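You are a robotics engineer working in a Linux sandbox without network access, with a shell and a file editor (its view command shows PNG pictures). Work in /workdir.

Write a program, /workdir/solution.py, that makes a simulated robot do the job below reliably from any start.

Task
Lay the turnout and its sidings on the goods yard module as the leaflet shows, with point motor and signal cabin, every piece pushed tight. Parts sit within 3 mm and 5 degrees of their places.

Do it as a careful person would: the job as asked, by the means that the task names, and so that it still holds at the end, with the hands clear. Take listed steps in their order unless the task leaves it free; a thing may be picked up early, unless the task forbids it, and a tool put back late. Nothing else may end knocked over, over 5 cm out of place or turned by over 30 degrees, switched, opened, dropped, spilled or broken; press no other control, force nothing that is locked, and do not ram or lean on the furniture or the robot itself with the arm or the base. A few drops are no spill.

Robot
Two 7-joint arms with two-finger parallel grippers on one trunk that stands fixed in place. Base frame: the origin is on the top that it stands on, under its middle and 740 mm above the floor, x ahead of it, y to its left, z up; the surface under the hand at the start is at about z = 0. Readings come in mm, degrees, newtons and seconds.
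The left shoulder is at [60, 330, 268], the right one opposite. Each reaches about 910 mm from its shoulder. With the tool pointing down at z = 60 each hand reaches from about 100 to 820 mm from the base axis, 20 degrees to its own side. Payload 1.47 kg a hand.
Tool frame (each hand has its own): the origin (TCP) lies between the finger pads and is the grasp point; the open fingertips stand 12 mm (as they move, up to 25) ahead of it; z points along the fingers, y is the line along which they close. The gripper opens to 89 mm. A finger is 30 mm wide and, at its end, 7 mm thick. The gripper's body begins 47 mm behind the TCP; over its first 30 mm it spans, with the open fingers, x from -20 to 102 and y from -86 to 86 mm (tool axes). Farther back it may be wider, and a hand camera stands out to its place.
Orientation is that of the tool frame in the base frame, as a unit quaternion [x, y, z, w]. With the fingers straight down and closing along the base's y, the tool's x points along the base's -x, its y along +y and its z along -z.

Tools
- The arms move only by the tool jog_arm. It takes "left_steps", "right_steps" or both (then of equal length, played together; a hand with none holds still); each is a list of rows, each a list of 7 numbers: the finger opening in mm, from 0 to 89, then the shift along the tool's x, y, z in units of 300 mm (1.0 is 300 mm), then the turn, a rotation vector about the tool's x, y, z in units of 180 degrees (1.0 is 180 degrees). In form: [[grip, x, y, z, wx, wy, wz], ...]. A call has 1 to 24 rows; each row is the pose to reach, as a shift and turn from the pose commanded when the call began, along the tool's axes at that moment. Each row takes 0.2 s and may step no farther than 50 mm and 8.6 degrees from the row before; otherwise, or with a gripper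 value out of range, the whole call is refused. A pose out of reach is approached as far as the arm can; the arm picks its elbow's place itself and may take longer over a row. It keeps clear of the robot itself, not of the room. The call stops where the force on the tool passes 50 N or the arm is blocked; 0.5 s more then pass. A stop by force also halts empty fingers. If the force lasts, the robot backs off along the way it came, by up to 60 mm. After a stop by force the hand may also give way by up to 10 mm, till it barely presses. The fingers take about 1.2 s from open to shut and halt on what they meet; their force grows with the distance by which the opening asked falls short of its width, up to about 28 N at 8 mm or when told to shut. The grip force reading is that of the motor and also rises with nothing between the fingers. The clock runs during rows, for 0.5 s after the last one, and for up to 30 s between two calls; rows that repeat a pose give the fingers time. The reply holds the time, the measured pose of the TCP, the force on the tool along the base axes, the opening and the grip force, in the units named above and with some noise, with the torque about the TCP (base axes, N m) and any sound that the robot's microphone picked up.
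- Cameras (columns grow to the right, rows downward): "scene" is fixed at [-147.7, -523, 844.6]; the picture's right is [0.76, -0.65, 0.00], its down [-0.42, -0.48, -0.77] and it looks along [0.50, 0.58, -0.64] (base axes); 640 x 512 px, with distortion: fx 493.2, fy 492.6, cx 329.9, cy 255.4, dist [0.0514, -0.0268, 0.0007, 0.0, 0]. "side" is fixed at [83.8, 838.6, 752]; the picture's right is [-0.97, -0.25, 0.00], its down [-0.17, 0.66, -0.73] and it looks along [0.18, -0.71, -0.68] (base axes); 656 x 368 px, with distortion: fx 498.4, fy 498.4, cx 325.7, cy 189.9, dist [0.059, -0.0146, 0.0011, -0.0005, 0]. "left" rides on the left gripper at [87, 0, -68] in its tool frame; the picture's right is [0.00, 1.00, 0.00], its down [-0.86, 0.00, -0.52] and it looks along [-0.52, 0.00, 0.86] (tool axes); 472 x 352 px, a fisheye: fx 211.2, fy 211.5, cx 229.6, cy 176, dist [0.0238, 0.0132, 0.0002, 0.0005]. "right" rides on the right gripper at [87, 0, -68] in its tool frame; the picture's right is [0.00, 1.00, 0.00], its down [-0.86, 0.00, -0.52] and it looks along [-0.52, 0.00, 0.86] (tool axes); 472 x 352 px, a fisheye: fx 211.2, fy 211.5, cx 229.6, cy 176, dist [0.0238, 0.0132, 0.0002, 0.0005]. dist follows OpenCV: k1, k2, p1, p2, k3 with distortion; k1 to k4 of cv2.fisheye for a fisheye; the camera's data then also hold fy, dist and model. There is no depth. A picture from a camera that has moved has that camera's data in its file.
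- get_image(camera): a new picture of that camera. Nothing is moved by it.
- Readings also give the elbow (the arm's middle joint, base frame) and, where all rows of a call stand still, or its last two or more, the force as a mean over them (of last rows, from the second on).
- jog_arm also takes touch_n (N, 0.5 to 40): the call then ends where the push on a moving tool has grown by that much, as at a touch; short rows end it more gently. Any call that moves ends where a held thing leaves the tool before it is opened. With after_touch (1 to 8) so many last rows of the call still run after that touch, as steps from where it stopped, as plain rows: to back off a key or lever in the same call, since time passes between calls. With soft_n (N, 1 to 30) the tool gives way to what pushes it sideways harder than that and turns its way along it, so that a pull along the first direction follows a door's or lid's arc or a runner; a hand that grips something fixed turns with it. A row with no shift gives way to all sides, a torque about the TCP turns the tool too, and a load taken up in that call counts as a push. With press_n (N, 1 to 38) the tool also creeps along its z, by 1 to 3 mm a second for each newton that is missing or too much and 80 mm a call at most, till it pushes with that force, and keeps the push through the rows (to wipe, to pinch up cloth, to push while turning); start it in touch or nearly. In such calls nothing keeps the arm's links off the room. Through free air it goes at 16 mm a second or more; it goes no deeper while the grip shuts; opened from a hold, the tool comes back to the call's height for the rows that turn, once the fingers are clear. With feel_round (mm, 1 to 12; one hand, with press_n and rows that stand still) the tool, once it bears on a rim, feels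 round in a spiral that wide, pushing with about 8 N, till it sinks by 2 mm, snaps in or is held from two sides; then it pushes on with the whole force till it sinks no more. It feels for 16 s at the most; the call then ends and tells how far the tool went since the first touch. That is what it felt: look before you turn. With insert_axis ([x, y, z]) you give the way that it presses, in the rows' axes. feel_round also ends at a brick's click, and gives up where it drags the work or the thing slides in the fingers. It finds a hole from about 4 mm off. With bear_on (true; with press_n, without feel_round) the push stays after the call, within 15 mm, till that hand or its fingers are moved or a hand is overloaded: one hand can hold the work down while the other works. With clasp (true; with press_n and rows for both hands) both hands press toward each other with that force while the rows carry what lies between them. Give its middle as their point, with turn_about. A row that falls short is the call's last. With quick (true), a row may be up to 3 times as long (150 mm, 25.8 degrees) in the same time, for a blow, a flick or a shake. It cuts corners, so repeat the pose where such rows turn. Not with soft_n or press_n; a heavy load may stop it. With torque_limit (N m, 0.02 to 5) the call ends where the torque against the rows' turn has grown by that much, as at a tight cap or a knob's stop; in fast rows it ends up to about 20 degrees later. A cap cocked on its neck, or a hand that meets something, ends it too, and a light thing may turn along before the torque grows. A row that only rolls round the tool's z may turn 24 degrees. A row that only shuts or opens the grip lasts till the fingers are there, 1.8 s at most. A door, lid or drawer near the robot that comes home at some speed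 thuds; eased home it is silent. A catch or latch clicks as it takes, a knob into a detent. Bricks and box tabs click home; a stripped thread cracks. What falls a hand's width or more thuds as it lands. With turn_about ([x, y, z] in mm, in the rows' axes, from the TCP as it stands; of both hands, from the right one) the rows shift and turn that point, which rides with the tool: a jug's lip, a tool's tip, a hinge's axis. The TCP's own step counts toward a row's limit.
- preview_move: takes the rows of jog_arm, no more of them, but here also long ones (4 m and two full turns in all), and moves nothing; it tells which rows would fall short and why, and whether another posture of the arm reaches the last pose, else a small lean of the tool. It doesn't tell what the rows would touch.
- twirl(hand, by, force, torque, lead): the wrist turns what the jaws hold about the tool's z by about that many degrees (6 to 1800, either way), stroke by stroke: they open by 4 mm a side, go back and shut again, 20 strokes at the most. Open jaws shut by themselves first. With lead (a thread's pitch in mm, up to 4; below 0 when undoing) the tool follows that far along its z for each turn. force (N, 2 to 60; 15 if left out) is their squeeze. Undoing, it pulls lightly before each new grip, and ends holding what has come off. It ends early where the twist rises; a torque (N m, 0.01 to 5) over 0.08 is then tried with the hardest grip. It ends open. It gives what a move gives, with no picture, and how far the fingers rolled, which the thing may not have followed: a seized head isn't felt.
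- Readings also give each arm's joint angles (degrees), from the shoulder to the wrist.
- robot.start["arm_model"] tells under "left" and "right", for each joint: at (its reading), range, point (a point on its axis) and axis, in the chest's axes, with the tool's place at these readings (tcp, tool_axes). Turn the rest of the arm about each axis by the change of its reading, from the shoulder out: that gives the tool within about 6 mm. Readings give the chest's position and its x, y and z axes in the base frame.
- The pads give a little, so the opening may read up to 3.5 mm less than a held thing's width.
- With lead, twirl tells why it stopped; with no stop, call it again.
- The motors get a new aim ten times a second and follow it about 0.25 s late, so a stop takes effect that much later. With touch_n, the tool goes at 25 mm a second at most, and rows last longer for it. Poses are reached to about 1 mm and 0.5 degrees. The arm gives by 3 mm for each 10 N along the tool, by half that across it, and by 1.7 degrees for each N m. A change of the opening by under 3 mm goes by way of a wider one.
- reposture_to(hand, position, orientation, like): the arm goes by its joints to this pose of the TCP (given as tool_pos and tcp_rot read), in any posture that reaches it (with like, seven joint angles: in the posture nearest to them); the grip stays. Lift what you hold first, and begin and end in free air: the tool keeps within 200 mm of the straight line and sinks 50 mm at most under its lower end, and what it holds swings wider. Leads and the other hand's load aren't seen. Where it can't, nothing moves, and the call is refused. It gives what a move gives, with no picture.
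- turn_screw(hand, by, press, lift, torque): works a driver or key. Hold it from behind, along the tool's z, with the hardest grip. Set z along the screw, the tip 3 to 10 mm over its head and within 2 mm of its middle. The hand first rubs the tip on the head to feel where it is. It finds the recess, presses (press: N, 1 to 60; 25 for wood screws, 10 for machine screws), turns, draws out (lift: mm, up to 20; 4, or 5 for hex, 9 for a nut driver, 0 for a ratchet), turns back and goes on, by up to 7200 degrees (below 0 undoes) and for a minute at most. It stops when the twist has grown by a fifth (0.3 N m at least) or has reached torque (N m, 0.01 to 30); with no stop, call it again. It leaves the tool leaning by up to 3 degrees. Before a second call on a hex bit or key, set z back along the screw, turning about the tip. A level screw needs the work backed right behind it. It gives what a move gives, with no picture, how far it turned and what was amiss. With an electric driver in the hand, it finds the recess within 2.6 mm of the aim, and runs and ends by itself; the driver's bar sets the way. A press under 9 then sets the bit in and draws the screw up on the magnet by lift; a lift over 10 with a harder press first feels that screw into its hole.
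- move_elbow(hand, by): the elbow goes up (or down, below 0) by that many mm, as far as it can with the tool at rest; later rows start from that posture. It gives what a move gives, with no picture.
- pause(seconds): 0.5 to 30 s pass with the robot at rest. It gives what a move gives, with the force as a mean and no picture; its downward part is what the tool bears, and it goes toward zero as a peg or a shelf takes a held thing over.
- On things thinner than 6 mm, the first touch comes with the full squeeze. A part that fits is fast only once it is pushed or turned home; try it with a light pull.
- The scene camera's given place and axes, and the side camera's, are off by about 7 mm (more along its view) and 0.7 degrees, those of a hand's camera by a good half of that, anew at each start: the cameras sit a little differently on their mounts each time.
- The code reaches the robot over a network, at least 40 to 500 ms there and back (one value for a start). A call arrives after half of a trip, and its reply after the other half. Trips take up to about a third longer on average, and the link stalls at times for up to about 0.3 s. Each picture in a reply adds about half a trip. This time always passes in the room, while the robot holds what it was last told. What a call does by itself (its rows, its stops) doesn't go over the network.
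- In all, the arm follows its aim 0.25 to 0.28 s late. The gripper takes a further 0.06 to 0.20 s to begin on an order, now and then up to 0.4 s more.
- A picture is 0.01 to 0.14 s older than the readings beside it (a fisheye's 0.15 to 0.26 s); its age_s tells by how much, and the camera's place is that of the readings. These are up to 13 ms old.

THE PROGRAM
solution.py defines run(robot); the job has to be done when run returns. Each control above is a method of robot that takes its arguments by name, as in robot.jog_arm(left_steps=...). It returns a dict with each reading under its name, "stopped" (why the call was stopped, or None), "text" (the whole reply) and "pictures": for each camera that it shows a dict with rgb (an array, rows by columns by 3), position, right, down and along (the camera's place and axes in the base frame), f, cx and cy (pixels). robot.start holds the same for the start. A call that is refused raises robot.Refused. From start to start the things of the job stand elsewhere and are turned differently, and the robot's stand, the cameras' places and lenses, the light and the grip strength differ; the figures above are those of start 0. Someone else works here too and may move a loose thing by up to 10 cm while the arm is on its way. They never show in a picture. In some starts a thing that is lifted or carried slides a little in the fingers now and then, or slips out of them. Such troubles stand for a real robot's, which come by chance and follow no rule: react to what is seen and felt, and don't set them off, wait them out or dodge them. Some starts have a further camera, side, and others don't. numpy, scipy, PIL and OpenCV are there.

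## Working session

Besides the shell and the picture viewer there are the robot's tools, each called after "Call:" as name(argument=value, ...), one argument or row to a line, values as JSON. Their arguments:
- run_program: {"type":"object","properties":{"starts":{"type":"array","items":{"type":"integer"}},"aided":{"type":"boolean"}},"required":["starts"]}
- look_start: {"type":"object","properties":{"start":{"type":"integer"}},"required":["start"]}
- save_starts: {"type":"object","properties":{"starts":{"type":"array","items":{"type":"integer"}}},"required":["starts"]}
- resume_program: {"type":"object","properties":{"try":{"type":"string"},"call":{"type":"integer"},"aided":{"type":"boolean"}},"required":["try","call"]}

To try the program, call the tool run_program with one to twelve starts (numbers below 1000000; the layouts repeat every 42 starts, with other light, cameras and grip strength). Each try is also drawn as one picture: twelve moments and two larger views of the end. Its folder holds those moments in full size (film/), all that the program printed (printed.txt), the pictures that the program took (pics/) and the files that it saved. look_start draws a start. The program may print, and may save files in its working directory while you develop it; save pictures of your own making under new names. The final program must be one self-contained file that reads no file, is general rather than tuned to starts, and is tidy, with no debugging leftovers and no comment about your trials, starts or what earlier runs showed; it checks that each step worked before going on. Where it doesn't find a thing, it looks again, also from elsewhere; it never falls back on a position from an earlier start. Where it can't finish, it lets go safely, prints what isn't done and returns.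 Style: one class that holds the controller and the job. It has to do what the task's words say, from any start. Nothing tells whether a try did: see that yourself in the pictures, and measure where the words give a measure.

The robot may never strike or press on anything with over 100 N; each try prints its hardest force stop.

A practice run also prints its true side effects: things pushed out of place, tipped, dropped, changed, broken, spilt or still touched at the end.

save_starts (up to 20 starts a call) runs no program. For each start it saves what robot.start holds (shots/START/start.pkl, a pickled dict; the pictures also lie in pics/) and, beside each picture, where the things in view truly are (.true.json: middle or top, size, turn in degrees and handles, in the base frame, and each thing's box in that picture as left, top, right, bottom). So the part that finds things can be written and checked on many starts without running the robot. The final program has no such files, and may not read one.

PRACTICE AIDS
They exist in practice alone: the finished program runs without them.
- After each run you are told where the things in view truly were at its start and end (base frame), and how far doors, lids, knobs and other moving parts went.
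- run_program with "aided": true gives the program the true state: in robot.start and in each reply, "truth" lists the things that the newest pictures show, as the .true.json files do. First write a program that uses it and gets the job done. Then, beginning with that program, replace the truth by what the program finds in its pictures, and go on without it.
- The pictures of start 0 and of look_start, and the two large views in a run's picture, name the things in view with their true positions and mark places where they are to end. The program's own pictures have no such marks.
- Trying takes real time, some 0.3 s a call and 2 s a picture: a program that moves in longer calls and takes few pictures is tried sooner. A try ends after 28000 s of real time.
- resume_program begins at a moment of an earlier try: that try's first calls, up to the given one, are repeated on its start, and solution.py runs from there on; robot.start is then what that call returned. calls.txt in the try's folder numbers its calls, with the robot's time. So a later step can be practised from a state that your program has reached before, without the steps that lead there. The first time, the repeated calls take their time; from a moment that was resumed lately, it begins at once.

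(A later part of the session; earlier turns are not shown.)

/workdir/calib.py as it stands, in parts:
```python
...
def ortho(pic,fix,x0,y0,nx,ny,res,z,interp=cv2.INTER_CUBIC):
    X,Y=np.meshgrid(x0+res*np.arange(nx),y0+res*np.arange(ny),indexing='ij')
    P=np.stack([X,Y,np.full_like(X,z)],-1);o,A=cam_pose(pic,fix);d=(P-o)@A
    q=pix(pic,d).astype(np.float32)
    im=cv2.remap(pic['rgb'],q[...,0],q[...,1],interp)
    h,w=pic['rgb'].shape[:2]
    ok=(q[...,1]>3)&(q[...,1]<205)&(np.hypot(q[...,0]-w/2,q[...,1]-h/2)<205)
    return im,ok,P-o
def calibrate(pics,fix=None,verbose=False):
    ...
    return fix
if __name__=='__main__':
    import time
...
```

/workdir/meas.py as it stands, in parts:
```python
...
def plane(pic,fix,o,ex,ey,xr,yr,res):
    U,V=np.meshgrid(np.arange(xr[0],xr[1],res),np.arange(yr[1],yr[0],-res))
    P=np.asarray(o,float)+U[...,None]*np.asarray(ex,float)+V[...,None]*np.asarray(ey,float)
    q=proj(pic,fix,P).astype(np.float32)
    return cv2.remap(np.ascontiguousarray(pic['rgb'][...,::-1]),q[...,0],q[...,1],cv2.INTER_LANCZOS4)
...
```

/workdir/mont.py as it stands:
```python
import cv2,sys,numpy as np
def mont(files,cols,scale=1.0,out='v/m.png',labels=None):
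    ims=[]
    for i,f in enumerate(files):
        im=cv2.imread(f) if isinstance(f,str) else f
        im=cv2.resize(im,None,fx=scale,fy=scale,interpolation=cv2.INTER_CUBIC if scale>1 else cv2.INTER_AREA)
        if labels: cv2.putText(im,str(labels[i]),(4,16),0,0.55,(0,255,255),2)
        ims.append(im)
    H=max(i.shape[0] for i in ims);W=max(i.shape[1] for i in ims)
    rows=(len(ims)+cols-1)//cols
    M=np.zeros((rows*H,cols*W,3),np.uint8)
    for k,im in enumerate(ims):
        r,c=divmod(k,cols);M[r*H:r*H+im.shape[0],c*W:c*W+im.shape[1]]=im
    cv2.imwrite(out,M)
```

Call:
run_program(
  starts=[0,2,5,10,16,22],
  aided=true,
)

```text
start 0: the program ran to its end; ended at 56 s after 46 calls; force stops 0; side effects: none; picture: runs/014_start0/film.png
truly, at the start (base frame, mm): feeder track section middle [220.0, 350.0, 10.0], turned 13.0 degrees; turnout section middle [342.0, 245.0, 9.0], turned -4.0 degrees; level crossing section middle [212.0, 241.0, 9.0], turned -29.0 degrees; red buffer stop middle [279.0, 68.0, 13.0], turned -21.0 degrees; curved track section middle [357.0, 11.0, 9.0], turned 10.0 degrees; concrete buffer stop middle [321.0, -154.0, 14.0], turned 13.0 degrees; point motor middle [169.0, 41.0, 9.0], turned 175.0 degrees; signal cabin middle [157.0, 371.0, 23.0], turned -145.0 degrees; oil bottle middle [437.0, 536.0, 36.0], turned -90.0 degrees; viaduct leaflet middle [684.0, -457.0, 133.0], turned -90.0 degrees; swab tube middle [437.0, 591.0, 43.0], turned -90.0 degrees; rail cleaner bottle middle [437.0, 652.0, 48.0], turned -90.0 degrees; pier footing middle [365.0, -337.0, 11.0], turned -93.0 degrees; pier footing middle [365.0, -274.0, 11.0], turned -91.0 degrees; pier cap middle [365.0, -399.0, 9.0],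 turned -87.0 degrees; pier footing middle [365.0, -213.0, 11.0], turned -91.0 degrees
truly, at the end (base frame, mm): feeder track section middle [220.0, 350.0, 10.0], turned 13.0 degrees; turnout section middle [342.0, 245.0, 9.0], turned -4.0 degrees; level crossing section middle [212.0, 241.0, 9.0], turned -29.0 degrees; red buffer stop middle [279.0, 68.0, 13.0], turned -21.0 degrees; curved track section middle [357.0, 11.0, 9.0], turned 10.0 degrees; concrete buffer stop middle [321.0, -154.0, 14.0], turned 13.0 degrees; point motor middle [169.0, 41.0, 9.0], turned 175.0 degrees; signal cabin middle [157.0, 371.0, 23.0], turned -145.0 degrees; pier footing middle [365.0, -213.0, 11.0], turned -91.0 degrees; stone abutment middle [250.0, -214.0, 31.0], turned 94.0 degrees; girder span middle [297.0, -265.0, 8.0], turned -92.0 degrees; pier footing middle [365.0, -274.0, 11.0], turned -91.0 degrees; goods yard leaflet middle [659.0, 104.0, 133.0], turned -92.0 degrees; pier footing middle [365.0, -337.0, 11.0], turned -93.0 degrees; girder span middle [297.0, -521.0, 8.0], turned -92.0 degrees; track deck middle [242.0, -457.0, 8.0], turned -90.0 degrees

start 2: the program ran to its end; ended at 65 s after 46 calls; force stops 0; side effects: none; picture: runs/014_start2/film.png
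truly, at the start (base frame, mm): feeder track section middle [209.0, 311.0, 10.0], turned -4.0 degrees; turnout section middle [289.0, 190.0, 9.0], turned 3.0 degrees; level crossing section middle [226.0, 145.0, 9.0], turned 1.0 degrees; red buffer stop middle [225.0, 61.0, 13.0], turned 11.0 degrees; curved track section middle [281.0, -63.0, 9.0], turned -14.0 degrees; concrete buffer stop middle [124.0, -68.0, 14.0], turned 8.0 degrees; point motor middle [164.0, 167.0, 9.0], turned 91.0 degrees; signal cabin middle [274.0, 379.0, 23.0], turned -55.0 degrees; swab tube middle [387.0, 541.0, 43.0], turned -90.0 degrees; oil bottle middle [387.0, 486.0, 36.0], turned -90.0 degrees; rail cleaner bottle middle [387.0, 602.0, 48.0], turned -90.0 degrees; goods yard leaflet middle [603.0, 188.0, 133.0], turned -94.0 degrees; red polishing cloth middle [428.0, 770.0, 21.0]; grey cleaning caddy middle [137.0, 565.0, 12.0], turned -90.0 degrees; pier footing middle [315.0, -263.0, 11.0], turned -91.0 degrees
truly, at the end (base frame, mm): feeder track section middle [209.0, 311.0, 10.0], turned -4.0 degrees; turnout section middle [289.0, 190.0, 9.0], turned 3.0 degrees; level crossing section middle [226.0, 145.0, 9.0], turned 1.0 degrees; red buffer stop middle [225.0, 61.0, 13.0], turned 11.0 degrees; curved track section middle [281.0, -63.0, 9.0], turned -14.0 degrees; concrete buffer stop middle [124.0, -68.0, 14.0], turned 8.0 degrees; point motor middle [164.0, 167.0, 9.0], turned 91.0 degrees; signal cabin middle [274.0, 379.0, 23.0], turned -55.0 degrees; pier footing middle [315.0, -263.0, 11.0], turned -91.0 degrees; stone abutment middle [200.0, -264.0, 31.0], turned 94.0 degrees; girder span middle [247.0, -315.0, 8.0], turned -92.0 degrees; pier footing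 middle [315.0, -324.0, 11.0], turned -91.0 degrees; pier footing middle [315.0, -387.0, 11.0], turned -93.0 degrees; track deck middle [192.0, -507.0, 8.0], turned -90.0 degrees; girder span middle [247.0, -571.0, 8.0], turned -92.0 degrees; girder span middle [247.0, -444.0, 8.0], turned -93.0 degrees

start 5: the program ran to its end; ended at 53 s after 46 calls; force stops 1, the hardest at 50 N; side effects: none; picture: runs/014_start5/film.png
truly, at the start (base frame, mm): feeder track section middle [136.0, 635.0, 10.0], turned -9.0 degrees; turnout section middle [325.0, 585.0, 9.0], turned -5.0 degrees; level crossing section middle [247.0, 443.0, 9.0], turned 25.0 degrees; red buffer stop middle [238.0, 342.0, 13.0], turned -29.0 degrees; curved track section middle [322.0, 317.0, 9.0], turned 21.0 degrees; concrete buffer stop middle [184.0, 264.0, 14.0], turned -35.0 degrees; point motor middle [206.0, 622.0, 9.0], turned -61.0 degrees; signal cabin middle [213.0, 529.0, 23.0], turned 12.0 degrees; pier footing middle [365.0, 26.0, 11.0], turned -91.0 degrees; pier footing middle [365.0, 88.0, 11.0], turned -91.0 degrees; stone abutment middle [250.0, 86.0, 31.0], turned 94.0 degrees; pier footing middle [365.0, -36.0, 11.0], turned -93.0 degrees; girder span middle [297.0, 35.0, 8.0], turned -92.0 degrees; pier cap middle [365.0, -99.0, 9.0], turned -87.0 degrees; girder span middle [297.0, -93.0, 8.0], turned -92.0 degrees; track deck middle [242.0, -157.0, 8.0], turned -90.0 degrees
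truly, at the end (base frame, mm): feeder track section middle [136.0, 635.0, 10.0], turned -9.0 degrees; turnout section middle [325.0, 585.0, 9.0], turned -5.0 degrees; level crossing section middle [247.0, 443.0, 9.0], turned 25.0 degrees; red buffer stop middle [238.0, 342.0, 13.0], turned -29.0 degrees; curved track section middle [322.0, 317.0, 9.0], turned 21.0 degrees; concrete buffer stop middle [184.0, 264.0, 14.0], turned -35.0 degrees; point motor middle [206.0, 622.0, 9.0], turned -61.0 degrees; signal cabin middle [213.0, 529.0, 23.0], turned 12.0 degrees; stone abutment middle [250.0, 86.0, 31.0], turned 94.0 degrees; pier footing middle [365.0, 88.0, 11.0], turned -91.0 degrees; girder span middle [297.0, 35.0, 8.0], turned -92.0 degrees; pier footing middle [365.0, 26.0, 11.0], turned -91.0 degrees; goods yard leaflet middle [641.0, 354.0, 133.0], turned -90.0 degrees; pier footing middle [365.0, -36.0, 11.0], turned -93.0 degrees; girder span middle [297.0, -93.0, 8.0], turned -92.0 degrees; pier cap middle [365.0, -99.0, 9.0], turned -87.0 degrees

start 10: the program ran to its end; ended at 61 s after 46 calls; force stops 0; side effects: none; picture: runs/014_start10/film.png
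truly, at the start (base frame, mm): feeder track section middle [206.0, 334.0, 10.0], turned 1.0 degrees; turnout section middle [269.0, 280.0, 9.0], turned 0.0 degrees; level crossing section middle [214.0, 99.0, 9.0], turned 28.0 degrees; red buffer stop middle [158.0, -15.0, 13.0], turned -32.0 degrees; curved track section middle [275.0, -26.0, 9.0], turned 13.0 degrees; concrete buffer stop middle [305.0, -162.0, 14.0], turned -23.0 degrees; point motor middle [306.0, 99.0, 9.0], turned 75.0 degrees; signal cabin middle [168.0, 192.0, 23.0], turned -172.0 degrees; oil bottle middle [387.0, 486.0, 36.0], turned -90.0 degrees; swab tube middle [387.0, 541.0, 43.0], turned -90.0 degrees; rail cleaner bottle middle [387.0, 602.0, 48.0], turned -90.0 degrees; goods yard leaflet middle [564.0, 181.0, 133.0], turned -88.0 degrees; grey cleaning caddy middle [137.0, 565.0, 12.0], turned -90.0 degrees; pier footing middle [315.0, -263.0, 11.0], turned -91.0 degrees; red polishing cloth middle [428.0, 770.0, 21.0]
truly, at the end (base frame, mm): feeder track section middle [206.0, 334.0, 10.0], turned 1.0 degrees; turnout section middle [269.0, 280.0, 9.0], turned 0.0 degrees; level crossing section middle [214.0, 99.0, 9.0], turned 28.0 degrees; red buffer stop middle [158.0, -15.0, 13.0], turned -32.0 degrees; curved track section middle [275.0, -26.0, 9.0], turned 13.0 degrees; concrete buffer stop middle [305.0, -162.0, 14.0], turned -23.0 degrees; point motor middle [306.0, 99.0, 9.0], turned 75.0 degrees; signal cabin middle [168.0, 192.0, 23.0], turned -172.0 degrees; stone abutment middle [200.0, -264.0, 31.0], turned 94.0 degrees; pier footing middle [315.0, -263.0, 11.0], turned -91.0 degrees; girder span middle [247.0, -315.0, 8.0], turned -92.0 degrees; pier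 footing middle [315.0, -324.0, 11.0], turned -91.0 degrees; track deck middle [192.0, -507.0, 8.0], turned -90.0 degrees; girder span middle [247.0, -571.0, 8.0], turned -92.0 degrees; girder span middle [247.0, -444.0, 8.0], turned -93.0 degrees; pier cap middle [315.0, -449.0, 9.0], turned -87.0 degrees

start 16: the program ran to its end; ended at 48 s after 46 calls; force stops 1, the hardest at 50 N; side effects: none; picture: runs/014_start16/film.png
truly, at the start (base frame, mm): feeder track section middle [132.0, 631.0, 10.0], turned -21.0 degrees; turnout section middle [336.0, 580.0, 9.0], turned -7.0 degrees; level crossing section middle [234.0, 436.0, 9.0], turned -29.0 degrees; red buffer stop middle [203.0, 359.0, 13.0], turned -8.0 degrees; curved track section middle [313.0, 363.0, 9.0], turned -13.0 degrees; concrete buffer stop middle [189.0, 265.0, 14.0], turned -15.0 degrees; point motor middle [158.0, 488.0, 9.0], turned -147.0 degrees; signal cabin middle [233.0, 612.0, 23.0], turned 53.0 degrees; pier footing middle [365.0, 26.0, 11.0], turned -91.0 degrees; pier footing middle [365.0, 87.0, 11.0], turned -91.0 degrees; pier footing middle [365.0, -37.0, 11.0], turned -93.0 degrees; pier cap middle [365.0, -99.0, 9.0], turned -87.0 degrees; girder span middle [297.0, 35.0, 8.0], turned -92.0 degrees; stone abutment middle [250.0, 86.0, 31.0], turned 94.0 degrees; girder span middle [297.0, -94.0, 8.0], turned -93.0 degrees; viaduct leaflet middle [684.0, -157.0, 133.0], turned -90.0 degrees
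truly, at the end (base frame, mm): feeder track section middle [132.0, 631.0, 10.0], turned -21.0 degrees; turnout section middle [336.0, 580.0, 9.0], turned -7.0 degrees; level crossing section middle [234.0, 436.0, 9.0], turned -29.0 degrees; red buffer stop middle [203.0, 359.0, 13.0], turned -8.0 degrees; curved track section middle [313.0, 363.0, 9.0], turned -13.0 degrees; concrete buffer stop middle [189.0, 265.0, 14.0], turned -15.0 degrees; point motor middle [158.0, 488.0, 9.0], turned -147.0 degrees; signal cabin middle [233.0, 612.0, 23.0], turned 53.0 degrees; stone abutment middle [250.0, 86.0, 31.0], turned 94.0 degrees; pier footing middle [365.0, 87.0, 11.0], turned -91.0 degrees; goods yard leaflet middle [651.0, 449.0, 133.0], turned -98.0 degrees; girder span middle [297.0, 35.0, 8.0], turned -92.0 degrees; pier footing middle [365.0, 26.0, 11.0], turned -91.0 degrees; pier footing middle [365.0, -37.0, 11.0], turned -93.0 degrees; girder span middle [297.0, -221.0, 8.0], turned -92.0 degrees

start 22: the program ran to its end; ended at 61 s after 46 calls; force stops 0; side effects: none; picture: runs/014_start22/film.png
truly, at the start (base frame, mm): feeder track section middle [208.0, 248.0, 10.0], turned -22.0 degrees; turnout section middle [294.0, 225.0, 9.0], turned 4.0 degrees; level crossing section middle [197.0, 136.0, 9.0], turned 6.0 degrees; red buffer stop middle [121.0, 100.0, 13.0], turned 35.0 degrees; curved track section middle [272.0, -4.0, 9.0], turned 9.0 degrees; concrete buffer stop middle [274.0, -133.0, 14.0], turned 21.0 degrees; point motor middle [102.0, 230.0, 9.0], turned 105.0 degrees; signal cabin middle [120.0, -36.0, 23.0], turned 55.0 degrees; goods yard leaflet middle [577.0, 110.0, 133.0], turned -89.0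 degrees; swab tube middle [387.0, 541.0, 43.0], turned -90.0 degrees; oil bottle middle [387.0, 486.0, 36.0], turned -90.0 degrees; rail cleaner bottle middle [387.0, 602.0, 48.0], turned -90.0 degrees; red polishing cloth middle [428.0, 770.0, 21.0]; pier footing middle [315.0, -263.0, 11.0], turned -91.0 degrees; grey cleaning caddy middle [137.0, 565.0, 12.0], turned -90.0 degrees
truly, at the end (base frame, mm): feeder track section middle [208.0, 248.0, 10.0], turned -22.0 degrees; turnout section middle [294.0, 225.0, 9.0], turned 4.0 degrees; level crossing section middle [197.0, 136.0, 9.0], turned 6.0 degrees; red buffer stop middle [121.0, 100.0, 13.0], turned 35.0 degrees; curved track section middle [272.0, -4.0, 9.0], turned 9.0 degrees; concrete buffer stop middle [274.0, -133.0, 14.0], turned 21.0 degrees; point motor middle [102.0, 230.0, 9.0], turned 105.0 degrees; signal cabin middle [120.0, -36.0, 23.0], turned 55.0 degrees; stone abutment middle [200.0, -264.0, 31.0], turned 94.0 degrees; pier footing middle [315.0, -263.0, 11.0], turned -91.0 degrees; girder span middle [247.0, -315.0, 8.0], turned -92.0 degrees; pier footing middle [315.0, -324.0, 11.0], turned -91.0 degrees; goods yard leaflet middle [577.0, 110.0, 133.0], turned -89.0 degrees; track deck middle [192.0, -507.0, 8.0], turned -90.0 degrees; girder span middle [247.0, -571.0, 8.0], turned -92.0 degrees; girder span middle [247.0, -444.0, 8.0], turned -93.0 degrees
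```

```bash
cd /workdir; head -8 runs/014_start5/calls.txt; grep -v "get_image\|reposture_to$" runs/014_start5/calls.txt; cat runs/014_start5/printed.txt | head; python - <<'EOF'
import pickle
S=pickle.load(open('runs/014_start5/shots.pkl','rb'))
for k,p in S.items(): print(k,p['left_tool_pos'],p['right_tool_pos'],p['age_s'])
EOF
```

```text
1 2.3 s reposture_to
2 3.2 s jog_arm
3 5.1 s reposture_to
4 5.2 s get_image
5 6.9 s reposture_to
6 7.0 s get_image
7 8.7 s reposture_to
8 8.9 s get_image
2 3.2 s jog_arm
s0 [289.8, 585.7, 217.7] [359.6, -444.4, 347.4] 0.212
s1 [289.8, 436.1, 218.2] [360.1, -444.2, 347.5] 0.208
s2 [289.8, 285.9, 217.7] [360.0, -444.2, 347.5] 0.202
s3 [289.8, 135.2, 218.0] [360.0, -444.3, 347.7] 0.212
s4 [289.8, -14.5, 218.0] [360.0, -444.2, 347.1] 0.208
s5 [289.6, -164.2, 218.8] [360.0, -444.1, 347.1] 0.201
r0 [437.2, 117.4, 147.8] [360.1, -444.0, 347.0] 0.196
r1 [364.1, 224.0, 147.6] [360.1, -444.0, 347.0] 0.195
r2 [364.2, 465.1, 147.9] [360.1, -444.0, 347.1] 0.197
l0 [364.0, 705.8, 148.0] [360.2, -443.9, 347.0] 0.214
l1 [424.5, 755.0, 148.0] [360.1, -444.0, 347.1] 0.189
l2 [380.6, 683.8, 217.7] [360.1, -444.1, 347.1] 0.202
l3 [437.4, 637.6, 137.8] [360.1, -444.1, 347.1] 0.191
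l4 [494.2, 614.3, 147.5] [360.1, -444.1, 347.2] 0.22
feeder [135.4, 604.8, 122.8] [360.0, -444.1, 347.2] 0.194
level [247.7, 443.0, 126.1] [360.1, -444.1, 347.0] 0.22
red [238.8, 341.6, 130.2] [360.1, -444.1, 347.0] 0.207
concrete [184.7, 263.8, 131.4] [360.1, -444.1, 347.1] 0.2
point [206.2, 592.2, 122.5] [360.1, -444.0, 347.1] 0.191
signal [213.3, 528.9, 140.1] [360.1, -444.1, 347.1] 0.198
turnout [325.0, 554.7, 122.3] [360.1, -444.1, 347.1] 0.204
curved [322.3, 286.9, 122.5] [360.1, -444.1, 347.0] 0.203
```

View /workdir/runs/014_start5/film.png

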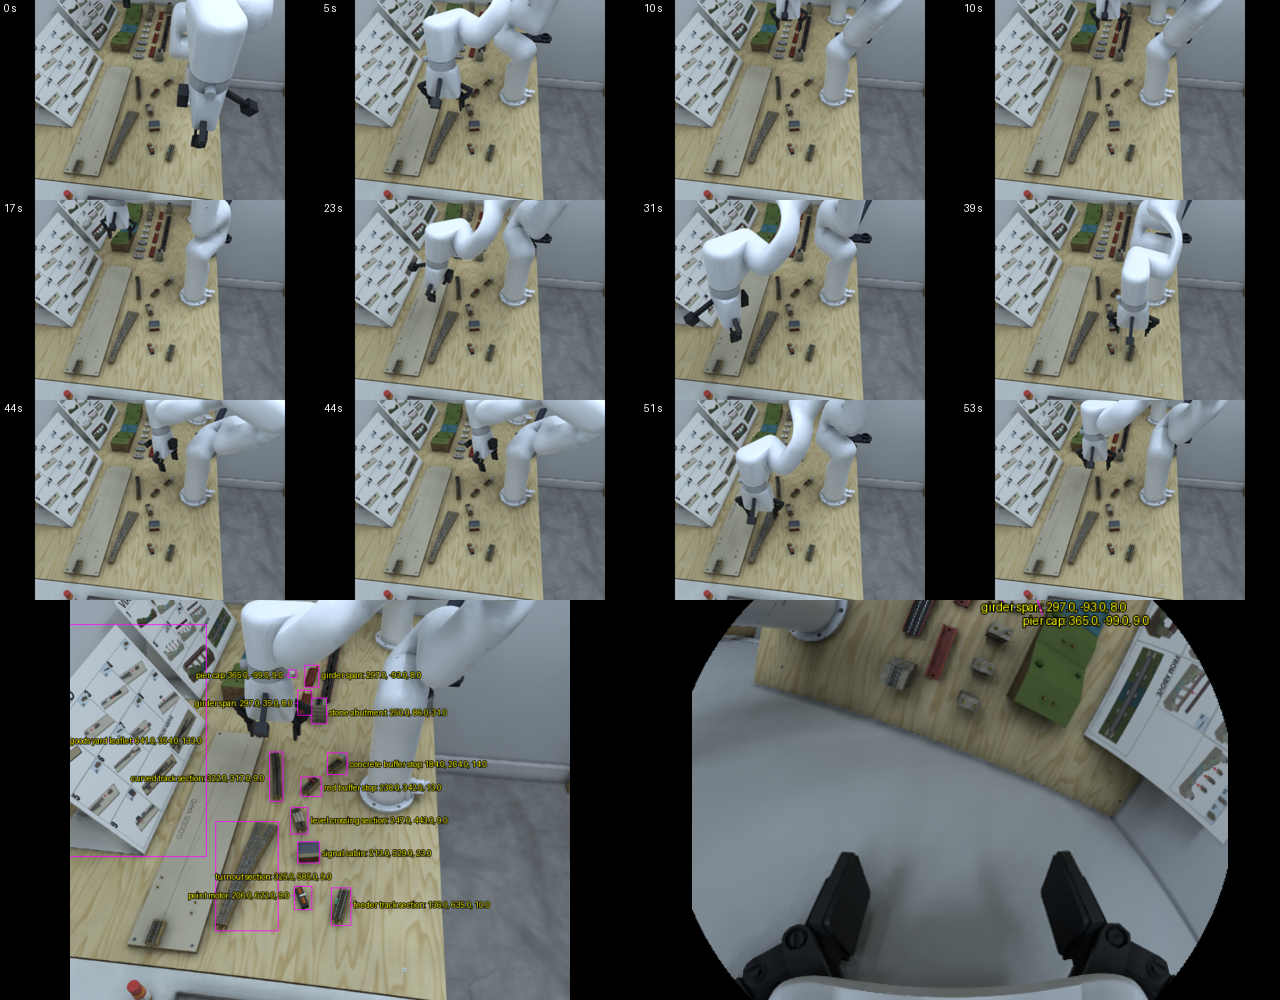

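```bash
cd /workdir; python - <<'EOF'
import pickle,numpy as np
from mont import mont
ims=[];lab=[]
for s,ks in ((22,('s1','s3','s4','signal')),(0,('s2','s5','l0','point')),(10,('s2','r0','l3','red')),(16,('s0','s3','l1','turnout'))):
    S=pickle.load(open(f'runs/014_start{s}/shots.pkl','rb'))
    for k in ks: ims.append(np.ascontiguousarray(S[k]['rgb'][...,::-1]));lab.append(f'{s} {k}')
mont(ims,4,1.0,'v/m.png',lab)
EOF
```

```text
(no output)
```

View /workdir/v/m.png

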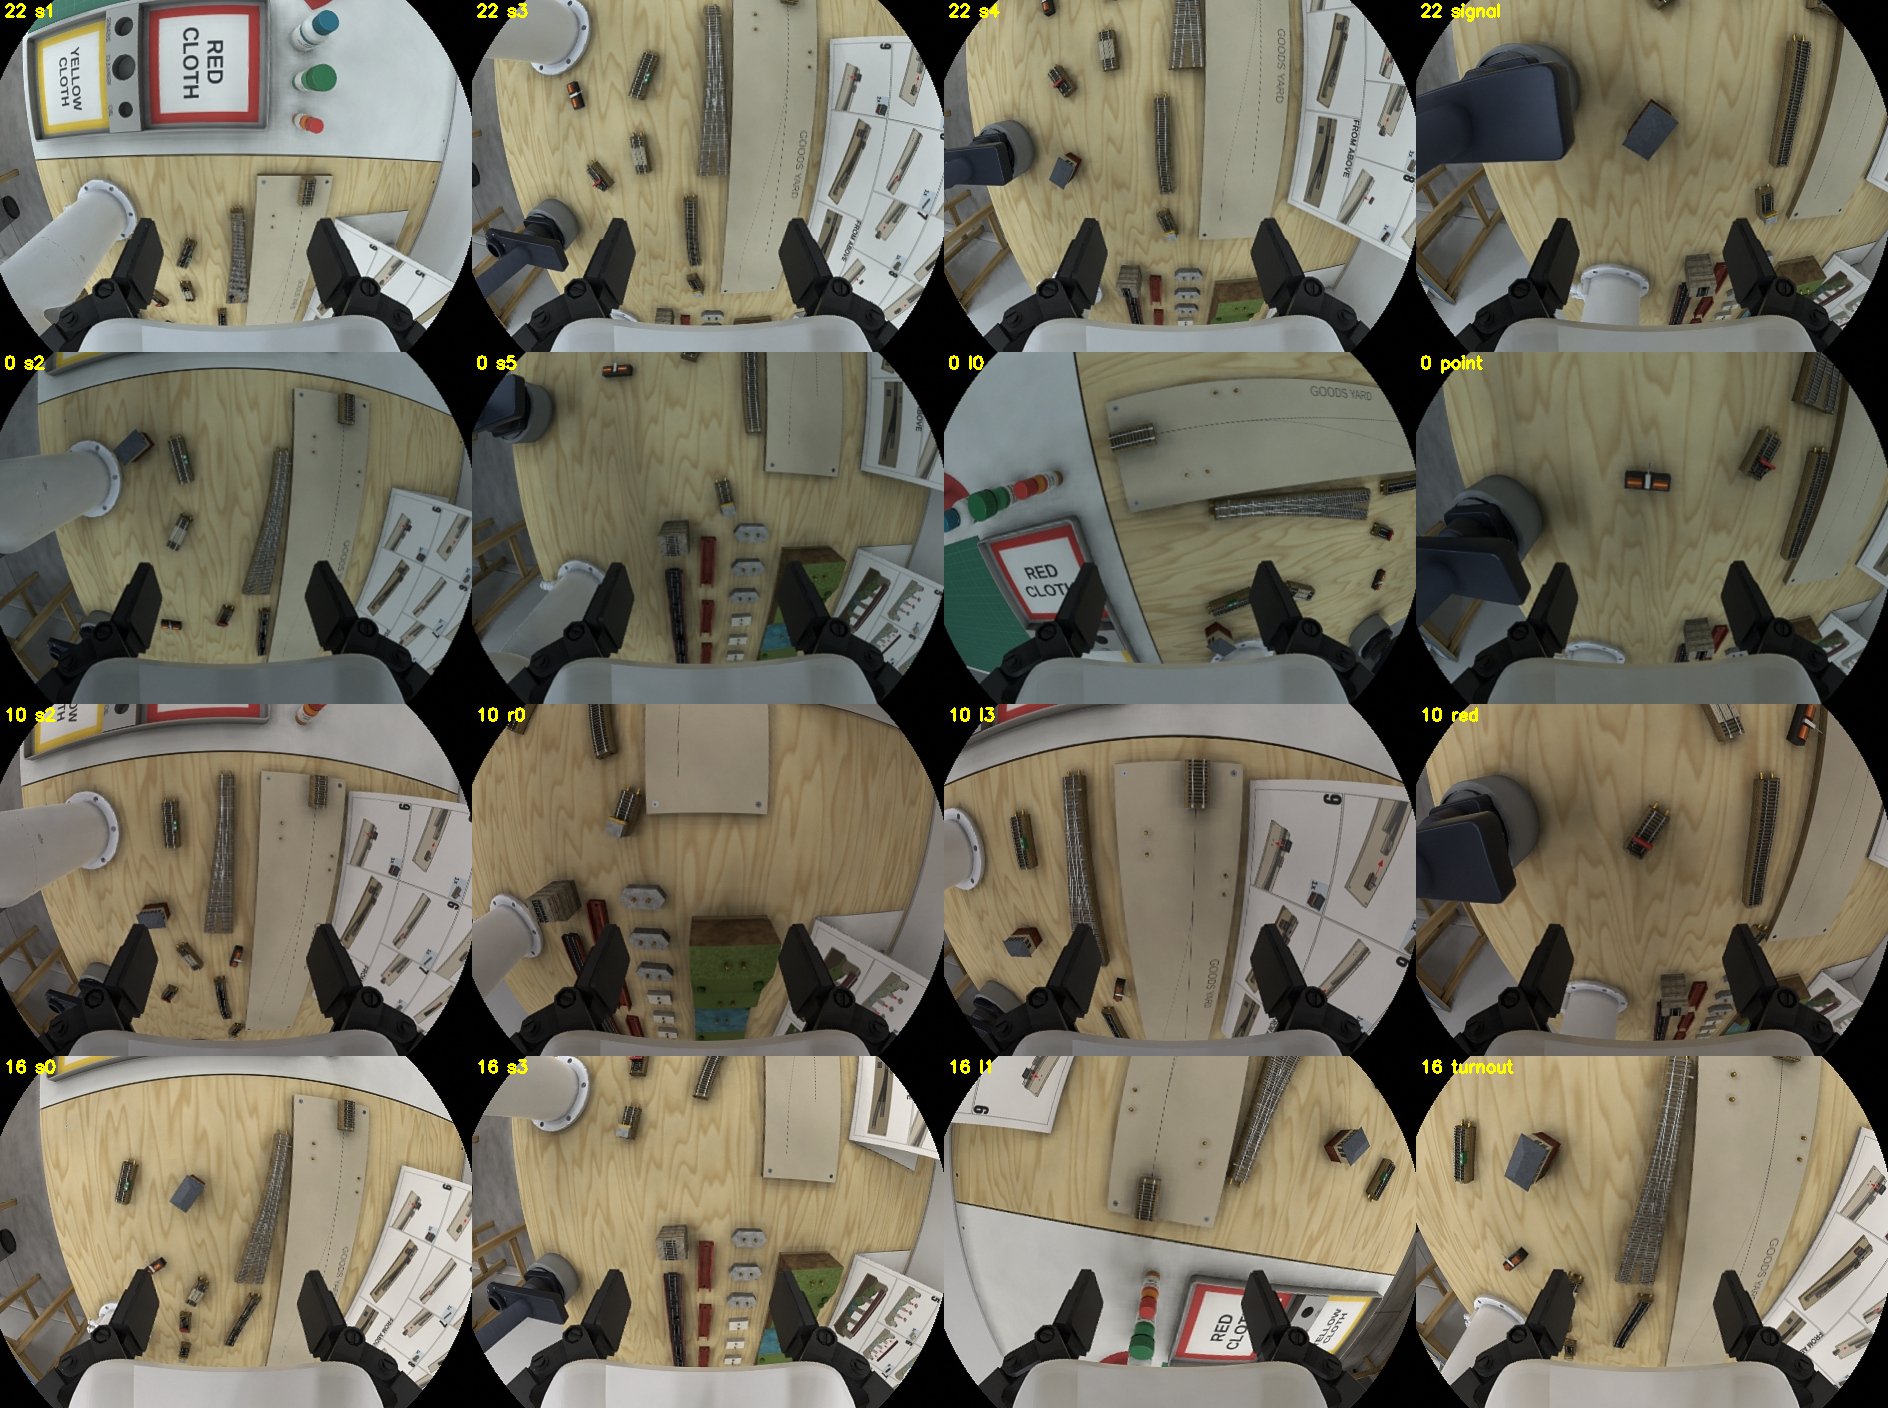

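```bash
cd /workdir; cat > models.py <<'EOF'
import numpy as np, cv2
from scipy.spatial.transform import Rotation as Rot
MATS=('table','board','block','track','brass','green','deck','red','yellow','concrete','black','copper','steel','roof','cream','brick','dark')
M={m:i for i,m in enumerate(MATS)}
VOX=0.5
def branch(s):
    return -np.where(s<130,s*s/1460,130*130/1460+(s-130)/6.9)
def branch(s):
    return -np.interp(s,[0,30,64,104,144,238],[0,.6,2.8,6.2,12,27.2])
def bend(s):
    return -np.where(s<66,s/6,11+(s-66)/6-(s-66)**2/(12*74))
def shape(name):
    lo,hi={'turnout':((-40,-242,0),(14,8,20)),'curve':((-30,-142,0),(14,10,20)),'motor':((-16,-22,0),(14,22,20)),'cabin':((-15,-23,0),(15,23,46))}.get(name,((-12,-65,0),(12,8,29)))
    if name=='motor': lo=(-21,-22,0)
    lo=np.array(lo,float)-1
    x,y,z=np.meshgrid(*[np.arange(a+VOX/2,b+1,VOX) for a,b in zip(lo,hi)],indexing='ij',sparse=True)
    g=np.zeros((x.size,y.size,z.size),np.uint8)
    def paint(m,mask): g[np.broadcast_to(mask,g.shape)]=M[m]
    def span(v,a,b): return (v>a)&(v<b)
    s=-y
    if name=='motor':
        paint('black',(abs(x)<7)&(abs(y)<21)&span(z,0,14))
        paint('copper',(np.hypot(x,z-14)<4)&span(abs(y),4.5,17.5))
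        paint('steel',(abs(x)<7)&(abs(y)<2)&span(z,14,17))
        paint('steel',span(x,-20,0)&(abs(y)<.5)&span(z,15,16))
    elif name=='cabin':
        walls=(abs(x)<12)&(abs(y)<20)
        paint('brick',walls&span(z,0,18));paint('cream',walls&span(z,19,36));paint('dark',walls&span(z,18,19))
        paint('dark',walls&(x<-11)&span(y,8,14)&span(z,0,13))
        paint('dark',walls&span(z,26,34.5)&(((x<-11)&(abs(y)<18.5)&(abs(abs(y)%6.3-3.15)<2.4))|((abs(y)>19)&(span(x,-10,-5)|span(x,-3.5,1.5)))))
        paint('roof',(z>36)&(z-37<8/14*np.minimum(14-abs(x),22-abs(y)))&(abs(x)<14)&(abs(y)<22))
    else:
        L={'feeder':64,'turnout':238,'crossing':56,'red buffer':46,'concrete buffer':46,'curve':140}[name]
        a=1/6 if name=='curve' else 0
        mid=bend(s) if name=='curve' else 0*s
        side=branch(s) if name=='turnout' else mid
        run=(s+a*x>0)&(s<L)
        paint('block',run&span(x,side-11,mid+11)&span(z,0,14.5))
        near=np.minimum(abs(x-mid),abs(x-side))
        paint('track',run&(near<8.5)&span(z,14,15.5))
        paint('track',run&(np.minimum(abs(abs(x-mid)-5),abs(abs(x-side)-5))<.5)&span(z,14,17))
        ahead=-(s+a*x)
        paint('brass',span(ahead,0,7)&(np.hypot(abs(x-mid)-6.5,z-7)<np.minimum(1.8,8.2-ahead)))
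        if name=='feeder': paint('green',span(x,7,11)&span(s,25,39)&span(z,14.5,19.5))
        if name=='crossing': paint('deck',(abs(x)<10.5)&span(s,15,41)&span(z,14.5,17))
        if name=='red buffer': paint('red',(abs(x)<9)&span(s,26,29.5)&span(z,21,26.5));paint('track',(abs(abs(x)-5)<.5)&span(s,29.5,31)&span(z,14,25))
        if name=='concrete buffer':
            paint('concrete',(abs(x)<8.5)&span(s,31,44)&span(z,14.5,28));paint('yellow',(abs(x)<9)&span(s,28.5,31)&span(z,20.5,25.5))
    return g,lo
def skin(g,lo,cell):
    rows=[]
    for axis in range(3):
        for sign in (1,-1):
            idx=np.argwhere((g>0)&(np.roll(g,-sign,axis)==0));n=np.eye(3)[axis]*sign
            P=lo+(idx+.5+n/2)*VOX;m=g[tuple(idx.T)]
            k=((P-lo)//cell).astype(np.int64)@[1<<30,1<<20,1<<10]+m
            u,first,inv,cnt=np.unique(k,return_index=True,return_inverse=True,return_counts=True)
            C=np.stack([np.bincount(inv,P[:,i]) for i in range(3)],1)/cnt[:,None]
            rows.append(np.c_[C,np.outer(cnt*VOX**2,n),m[first]])
    return np.vstack(rows)
NAMES=('feeder','turnout','crossing','red buffer','curve','concrete buffer','motor','cabin')
TN=dict(zip(('feeder','turnout','level','red buf','curved','concrete','point','signal'),NAMES))
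def Rz(a): return Rot.from_euler('z',a,degrees=True).as_matrix()
if __name__=='__main__':
    import time
    for n in NAMES:
        t=time.time();g,lo=shape(n);s=skin(g,lo,1.);c=skin(g,lo,6.)
        print(n,len(s),len(c),s[:,:3].min(0),s[:,:3].max(0),round(time.time()-t,2))
EOF
python models.py
cat > cal6.py <<'EOF'
from calib import *
import sys,time
F={}
for s in (0,2,5,10,16,22):
    S=pickle.load(open(f'runs/014_start{s}/shots.pkl','rb'))
    t=time.time()
    a=calibrate([p for k,p in S.items() if len(k)==2]);b=calibrate([p for k,p in S.items()],a)
    print(s,a.round(2),b.round(2),round(time.time()-t));F[s]=b
pickle.dump(F,open('fix.pkl','wb'))
EOF
python cal6.py
```

```text
feeder 7132 346 [-11. -64.   0.] [11.   7.  19.5] 0.07
turnout 32253 1732 [ -38. -238.    0.] [11.  7. 17.] 0.33
crossing 6078 306 [-11. -56.   0.] [11.  7. 17.] 0.06
red buffer 5842 315 [-11. -46.   0.] [11.   7.  26.5] 0.06
curve 16125 941 [ -28. -140.    0.] [11.25  8.5  17.  ] 0.15
concrete buffer 6134 334 [-11. -46.   0.] [11.  7. 28.] 0.06
motor 3532 218 [-20. -21.   0.] [ 7. 21. 18.] 0.04
cabin 9108 462 [-14. -22.   0.] [14. 22. 45.] 0.07
0 [-2.95  2.22 -6.71 -0.42  0.4   0.02] [-0.75  2.92 -5.48 -0.15 -0.02  0.14] 32
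2 [ 6.05 -3.17  5.65 -0.02 -0.09 -0.28] [ 6.37  1.75 -5.73  0.1  -0.09 -0.32] 33
5 [ 1.52  2.49  1.22 -0.    0.19 -0.18] [ 1.25  2.22  1.58 -0.02  0.25 -0.18] 24
10 [-0.9  -2.37  1.72 -0.34 -0.14 -0.31] [-0.57 -1.79  2.45 -0.07 -0.22 -0.13] 28
16 [ 2.22 -0.09 -8.3   0.05 -0.25 -0.32] [ 3.05 -0.39 -8.48  0.04 -0.41 -0.37] 34
22 [-3.68 -1.95 -4.45 -0.08  0.09 -0.51] [-3.66 -2.11 -3.17 -0.    0.04 -0.26] 30
```

```bash
cd /workdir; python - <<'EOF'
from meas import *
from lay import things
for s in (0,2,5,10,16,22):
    S=pickle.load(open(f'runs/014_start{s}/shots.pkl','rb'))
    o=[t for k in S for t in S[k]['truth'] if t['name'].startswith('oil')][0]['centre'];bx,by=o[0],o[1]-84
    print(s,bx,by)
    for k in ('s1','s3','r0','l0','l3','red','curved'):
        p=S[k];out=[]
        for (x0,y0,nx,ny,z) in ((130,by-520,170,480,0),(bx-45,by-540,90,500,12),(bx-60,by+60,120,60,0)):
            im,ok,d=ortho(p,np.zeros(6),x0,y0,nx,ny,1.0,z)
            if ok.sum()<500: out.append(' '*24);continue
            c=np.log(im[ok]+4.);m=np.median(np.c_[c[:,1],c[:,0]-c[:,2],c[:,1]-(c[:,0]+c[:,2])/2],0)
            out.append('%4d %6.2f %6.2f     '%(np.exp(m[0]),m[1],m[2]))
        print('   %-7s'%k,*out)
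EOF
```

```text
0 437.0 452.0
   s1        98   0.27   0.11       130   0.09   0.07       124  -0.09   0.03     
   s3       128   0.27   0.11       122   0.09   0.07                              
   r0       124   0.27   0.11       128   0.09   0.07                              
   l0       135   0.28   0.12       131   0.09   0.07       124  -0.09   0.04     
   l3       113   0.28   0.11       113   0.09   0.07                              
   red      138   0.27   0.11       130   0.09   0.07                              
   curved   133   0.27   0.11       124   0.09   0.07                              
2 387.0 402.0
   s1       129   0.39   0.08       142   0.21   0.04       152   0.03   0.00     
   s3       147   0.38   0.08       152   0.21   0.04                              
   r0       118   0.40   0.08       149   0.20   0.04                              
   l0       137   0.38   0.08       156   0.20   0.04       155   0.03   0.00     
   l3       142   0.39   0.08       135   0.22   0.04       166   0.03   0.00     
   red      133   0.40   0.08       146   0.21   0.04                              
   curved   136   0.40   0.08       146   0.21   0.04                              
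5 437.0 752.0
   s1       138   0.22   0.09       144   0.04   0.05                              
   s3       133   0.24   0.09       142   0.05   0.05                              
   r0       138   0.23   0.09       139   0.05   0.05                              
   l0       118   0.26   0.10       130   0.05   0.05       131  -0.12   0.01     
   l3       154   0.21   0.09       124   0.06   0.05                              
   red      130   0.23   0.09                                                       
   curved   119   0.25   0.09       131   0.05   0.05                              
10 387.0 402.0
   s1       108   0.41   0.08       124   0.23   0.04       130   0.04   0.00     
   s3       126   0.40   0.08       135   0.22   0.04                              
   r0       111   0.42   0.08       135   0.22   0.04                              
   l0       103   0.40   0.08       137   0.22   0.04       133   0.04   0.00     
   l3       119   0.41   0.08       119   0.23   0.04                              
   red      110   0.42   0.08       129   0.22   0.04                              
   curved   110   0.42   0.08       122   0.23   0.03                              
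16 437.0 752.0
   s1       174   0.38   0.09       181   0.20   0.04                              
   s3       151   0.39   0.09       171   0.20   0.04                              
   r0       145   0.40   0.09       156   0.20   0.04                              
   l0       158   0.41   0.09       159   0.21   0.04       161   0.04   0.01     
   l3       169   0.38   0.08       146   0.22   0.05                              
   red      142   0.40   0.09                                                       
   curved   152   0.38   0.09       146   0.22   0.05                              
22 387.0 402.0
   s1       161   0.30   0.11       156   0.13   0.06       163  -0.05   0.02     
   s3       158   0.30   0.10       159   0.13   0.06                              
   r0       133   0.32   0.10       159   0.12   0.06                              
   l0       149   0.30   0.10       156   0.12   0.06       149  -0.05   0.03     
   l3       141   0.31   0.11       139   0.13   0.06                              
   red      139   0.31   0.11       145   0.13   0.06                              
   curved   131   0.32   0.11       144   0.13   0.06                              
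```

```bash
cd /workdir; cat > boardfit.py <<'EOF'
from meas import *
from models import Rz
def feats(p,ref):
    c=np.log(p['rgb'].astype(np.float32)+4)
    return np.dstack([c[...,1],c[...,0]-c[...,2]-ref[0],c[...,1]-(c[...,0]+c[...,2])/2-ref[1]])
def woodref(pics):
    v=[]
    for p in pics:
        im,ok,d=ortho(p,np.zeros(6),130,-100,170,450,1.0,0.);c=np.log(im[ok]+4.)
        v.append(np.c_[c[:,0]-c[:,2],c[:,1]-(c[:,0]+c[:,2])/2])
    return np.median(np.vstack(v),0)
def coarse(pics,ref):
    num=den=0
    for p in pics:
        f=cv2.GaussianBlur(feats(p,ref),(0,0),1)
        b=np.exp(-((f[...,1]+.18)/.07)**2-((f[...,2]+.04)/.04)**2)
        im,ok,d=ortho({**p,'rgb':b},np.zeros(6),200,-350,220,650,2.,12.,cv2.INTER_LINEAR)
        w=ok*(-d[...,2]/np.linalg.norm(d,axis=-1))**6;num=num+w*im;den=den+w
    m=(num/(den+1e-3)).astype(np.float32);best=[]
    X,Y=np.meshgrid(np.arange(-90,91)*2.,np.arange(-165,166)*2.,indexing='ij')
    for a in np.arange(-15,15.1,.5):
        c,s=np.cos(np.radians(a)),np.sin(np.radians(a));u,v=c*X+s*Y,c*Y-s*X
        e=np.maximum(abs(u)-62,abs(v)-285);k=np.where(e<10,np.clip(-e,-1,1),0).astype(np.float32)
        r=cv2.filter2D(m-.5,-1,k,borderType=cv2.BORDER_CONSTANT);i,j=np.unravel_index(r.argmax(),r.shape)
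        best.append((r.max()/abs(k).sum()*2,200+2*i,-350+2*j,a))
    return max(best)
LM=np.array([[-52,275,12],[52,275,12],[-52,-275,12],[52,-275,12],[-32,216,14.5],[-32,194,14.5],[48,171.7,14.5],[48,149.7,14.5]])
if __name__=='__main__':
    from mont import mont
    F=pickle.load(open('fix.pkl','rb'));ims=[]
    for s in (0,2,5,10,16,22):
        S=pickle.load(open(f'runs/014_start{s}/shots.pkl','rb'));sv=[S[f's{i}'] for i in range(6)]
        ref=woodref(sv);b=coarse(sv,ref);print(s,ref.round(2),np.round(b,2))
        W=LM@Rz(b[3]).T+[b[1],b[2],0]
        for k,idx in (('l0',(0,1,4,6)),('l1',(0,1,4)),('l2',(0,1,6)),('l3',(0,1,4,6)),('r0',(2,3)),('r1',(2,3))):
            for i in idx: ims.append(np.clip(plane(S[k],F[s],W[i],[1,0,0],[0,1,0],(-10,10),(-10,10),.2)*1.4,0,255).astype(np.uint8))
    mont(ims,18,1.0)
EOF
python boardfit.py
```

```text
0 [0.27 0.11] [  0.85 438.   168.     0.  ]
2 [0.39 0.08] [  0.87 384.   118.     0.  ]
5 [0.24 0.09] [  0.88 438.   470.     0.  ]
10 [0.41 0.08] [  0.91 392.   116.     0.  ]
16 [0.4  0.09] [  0.76 438.   462.     0.  ]
22 [0.31 0.1 ] [  0.88 392.   114.     0.  ]
```

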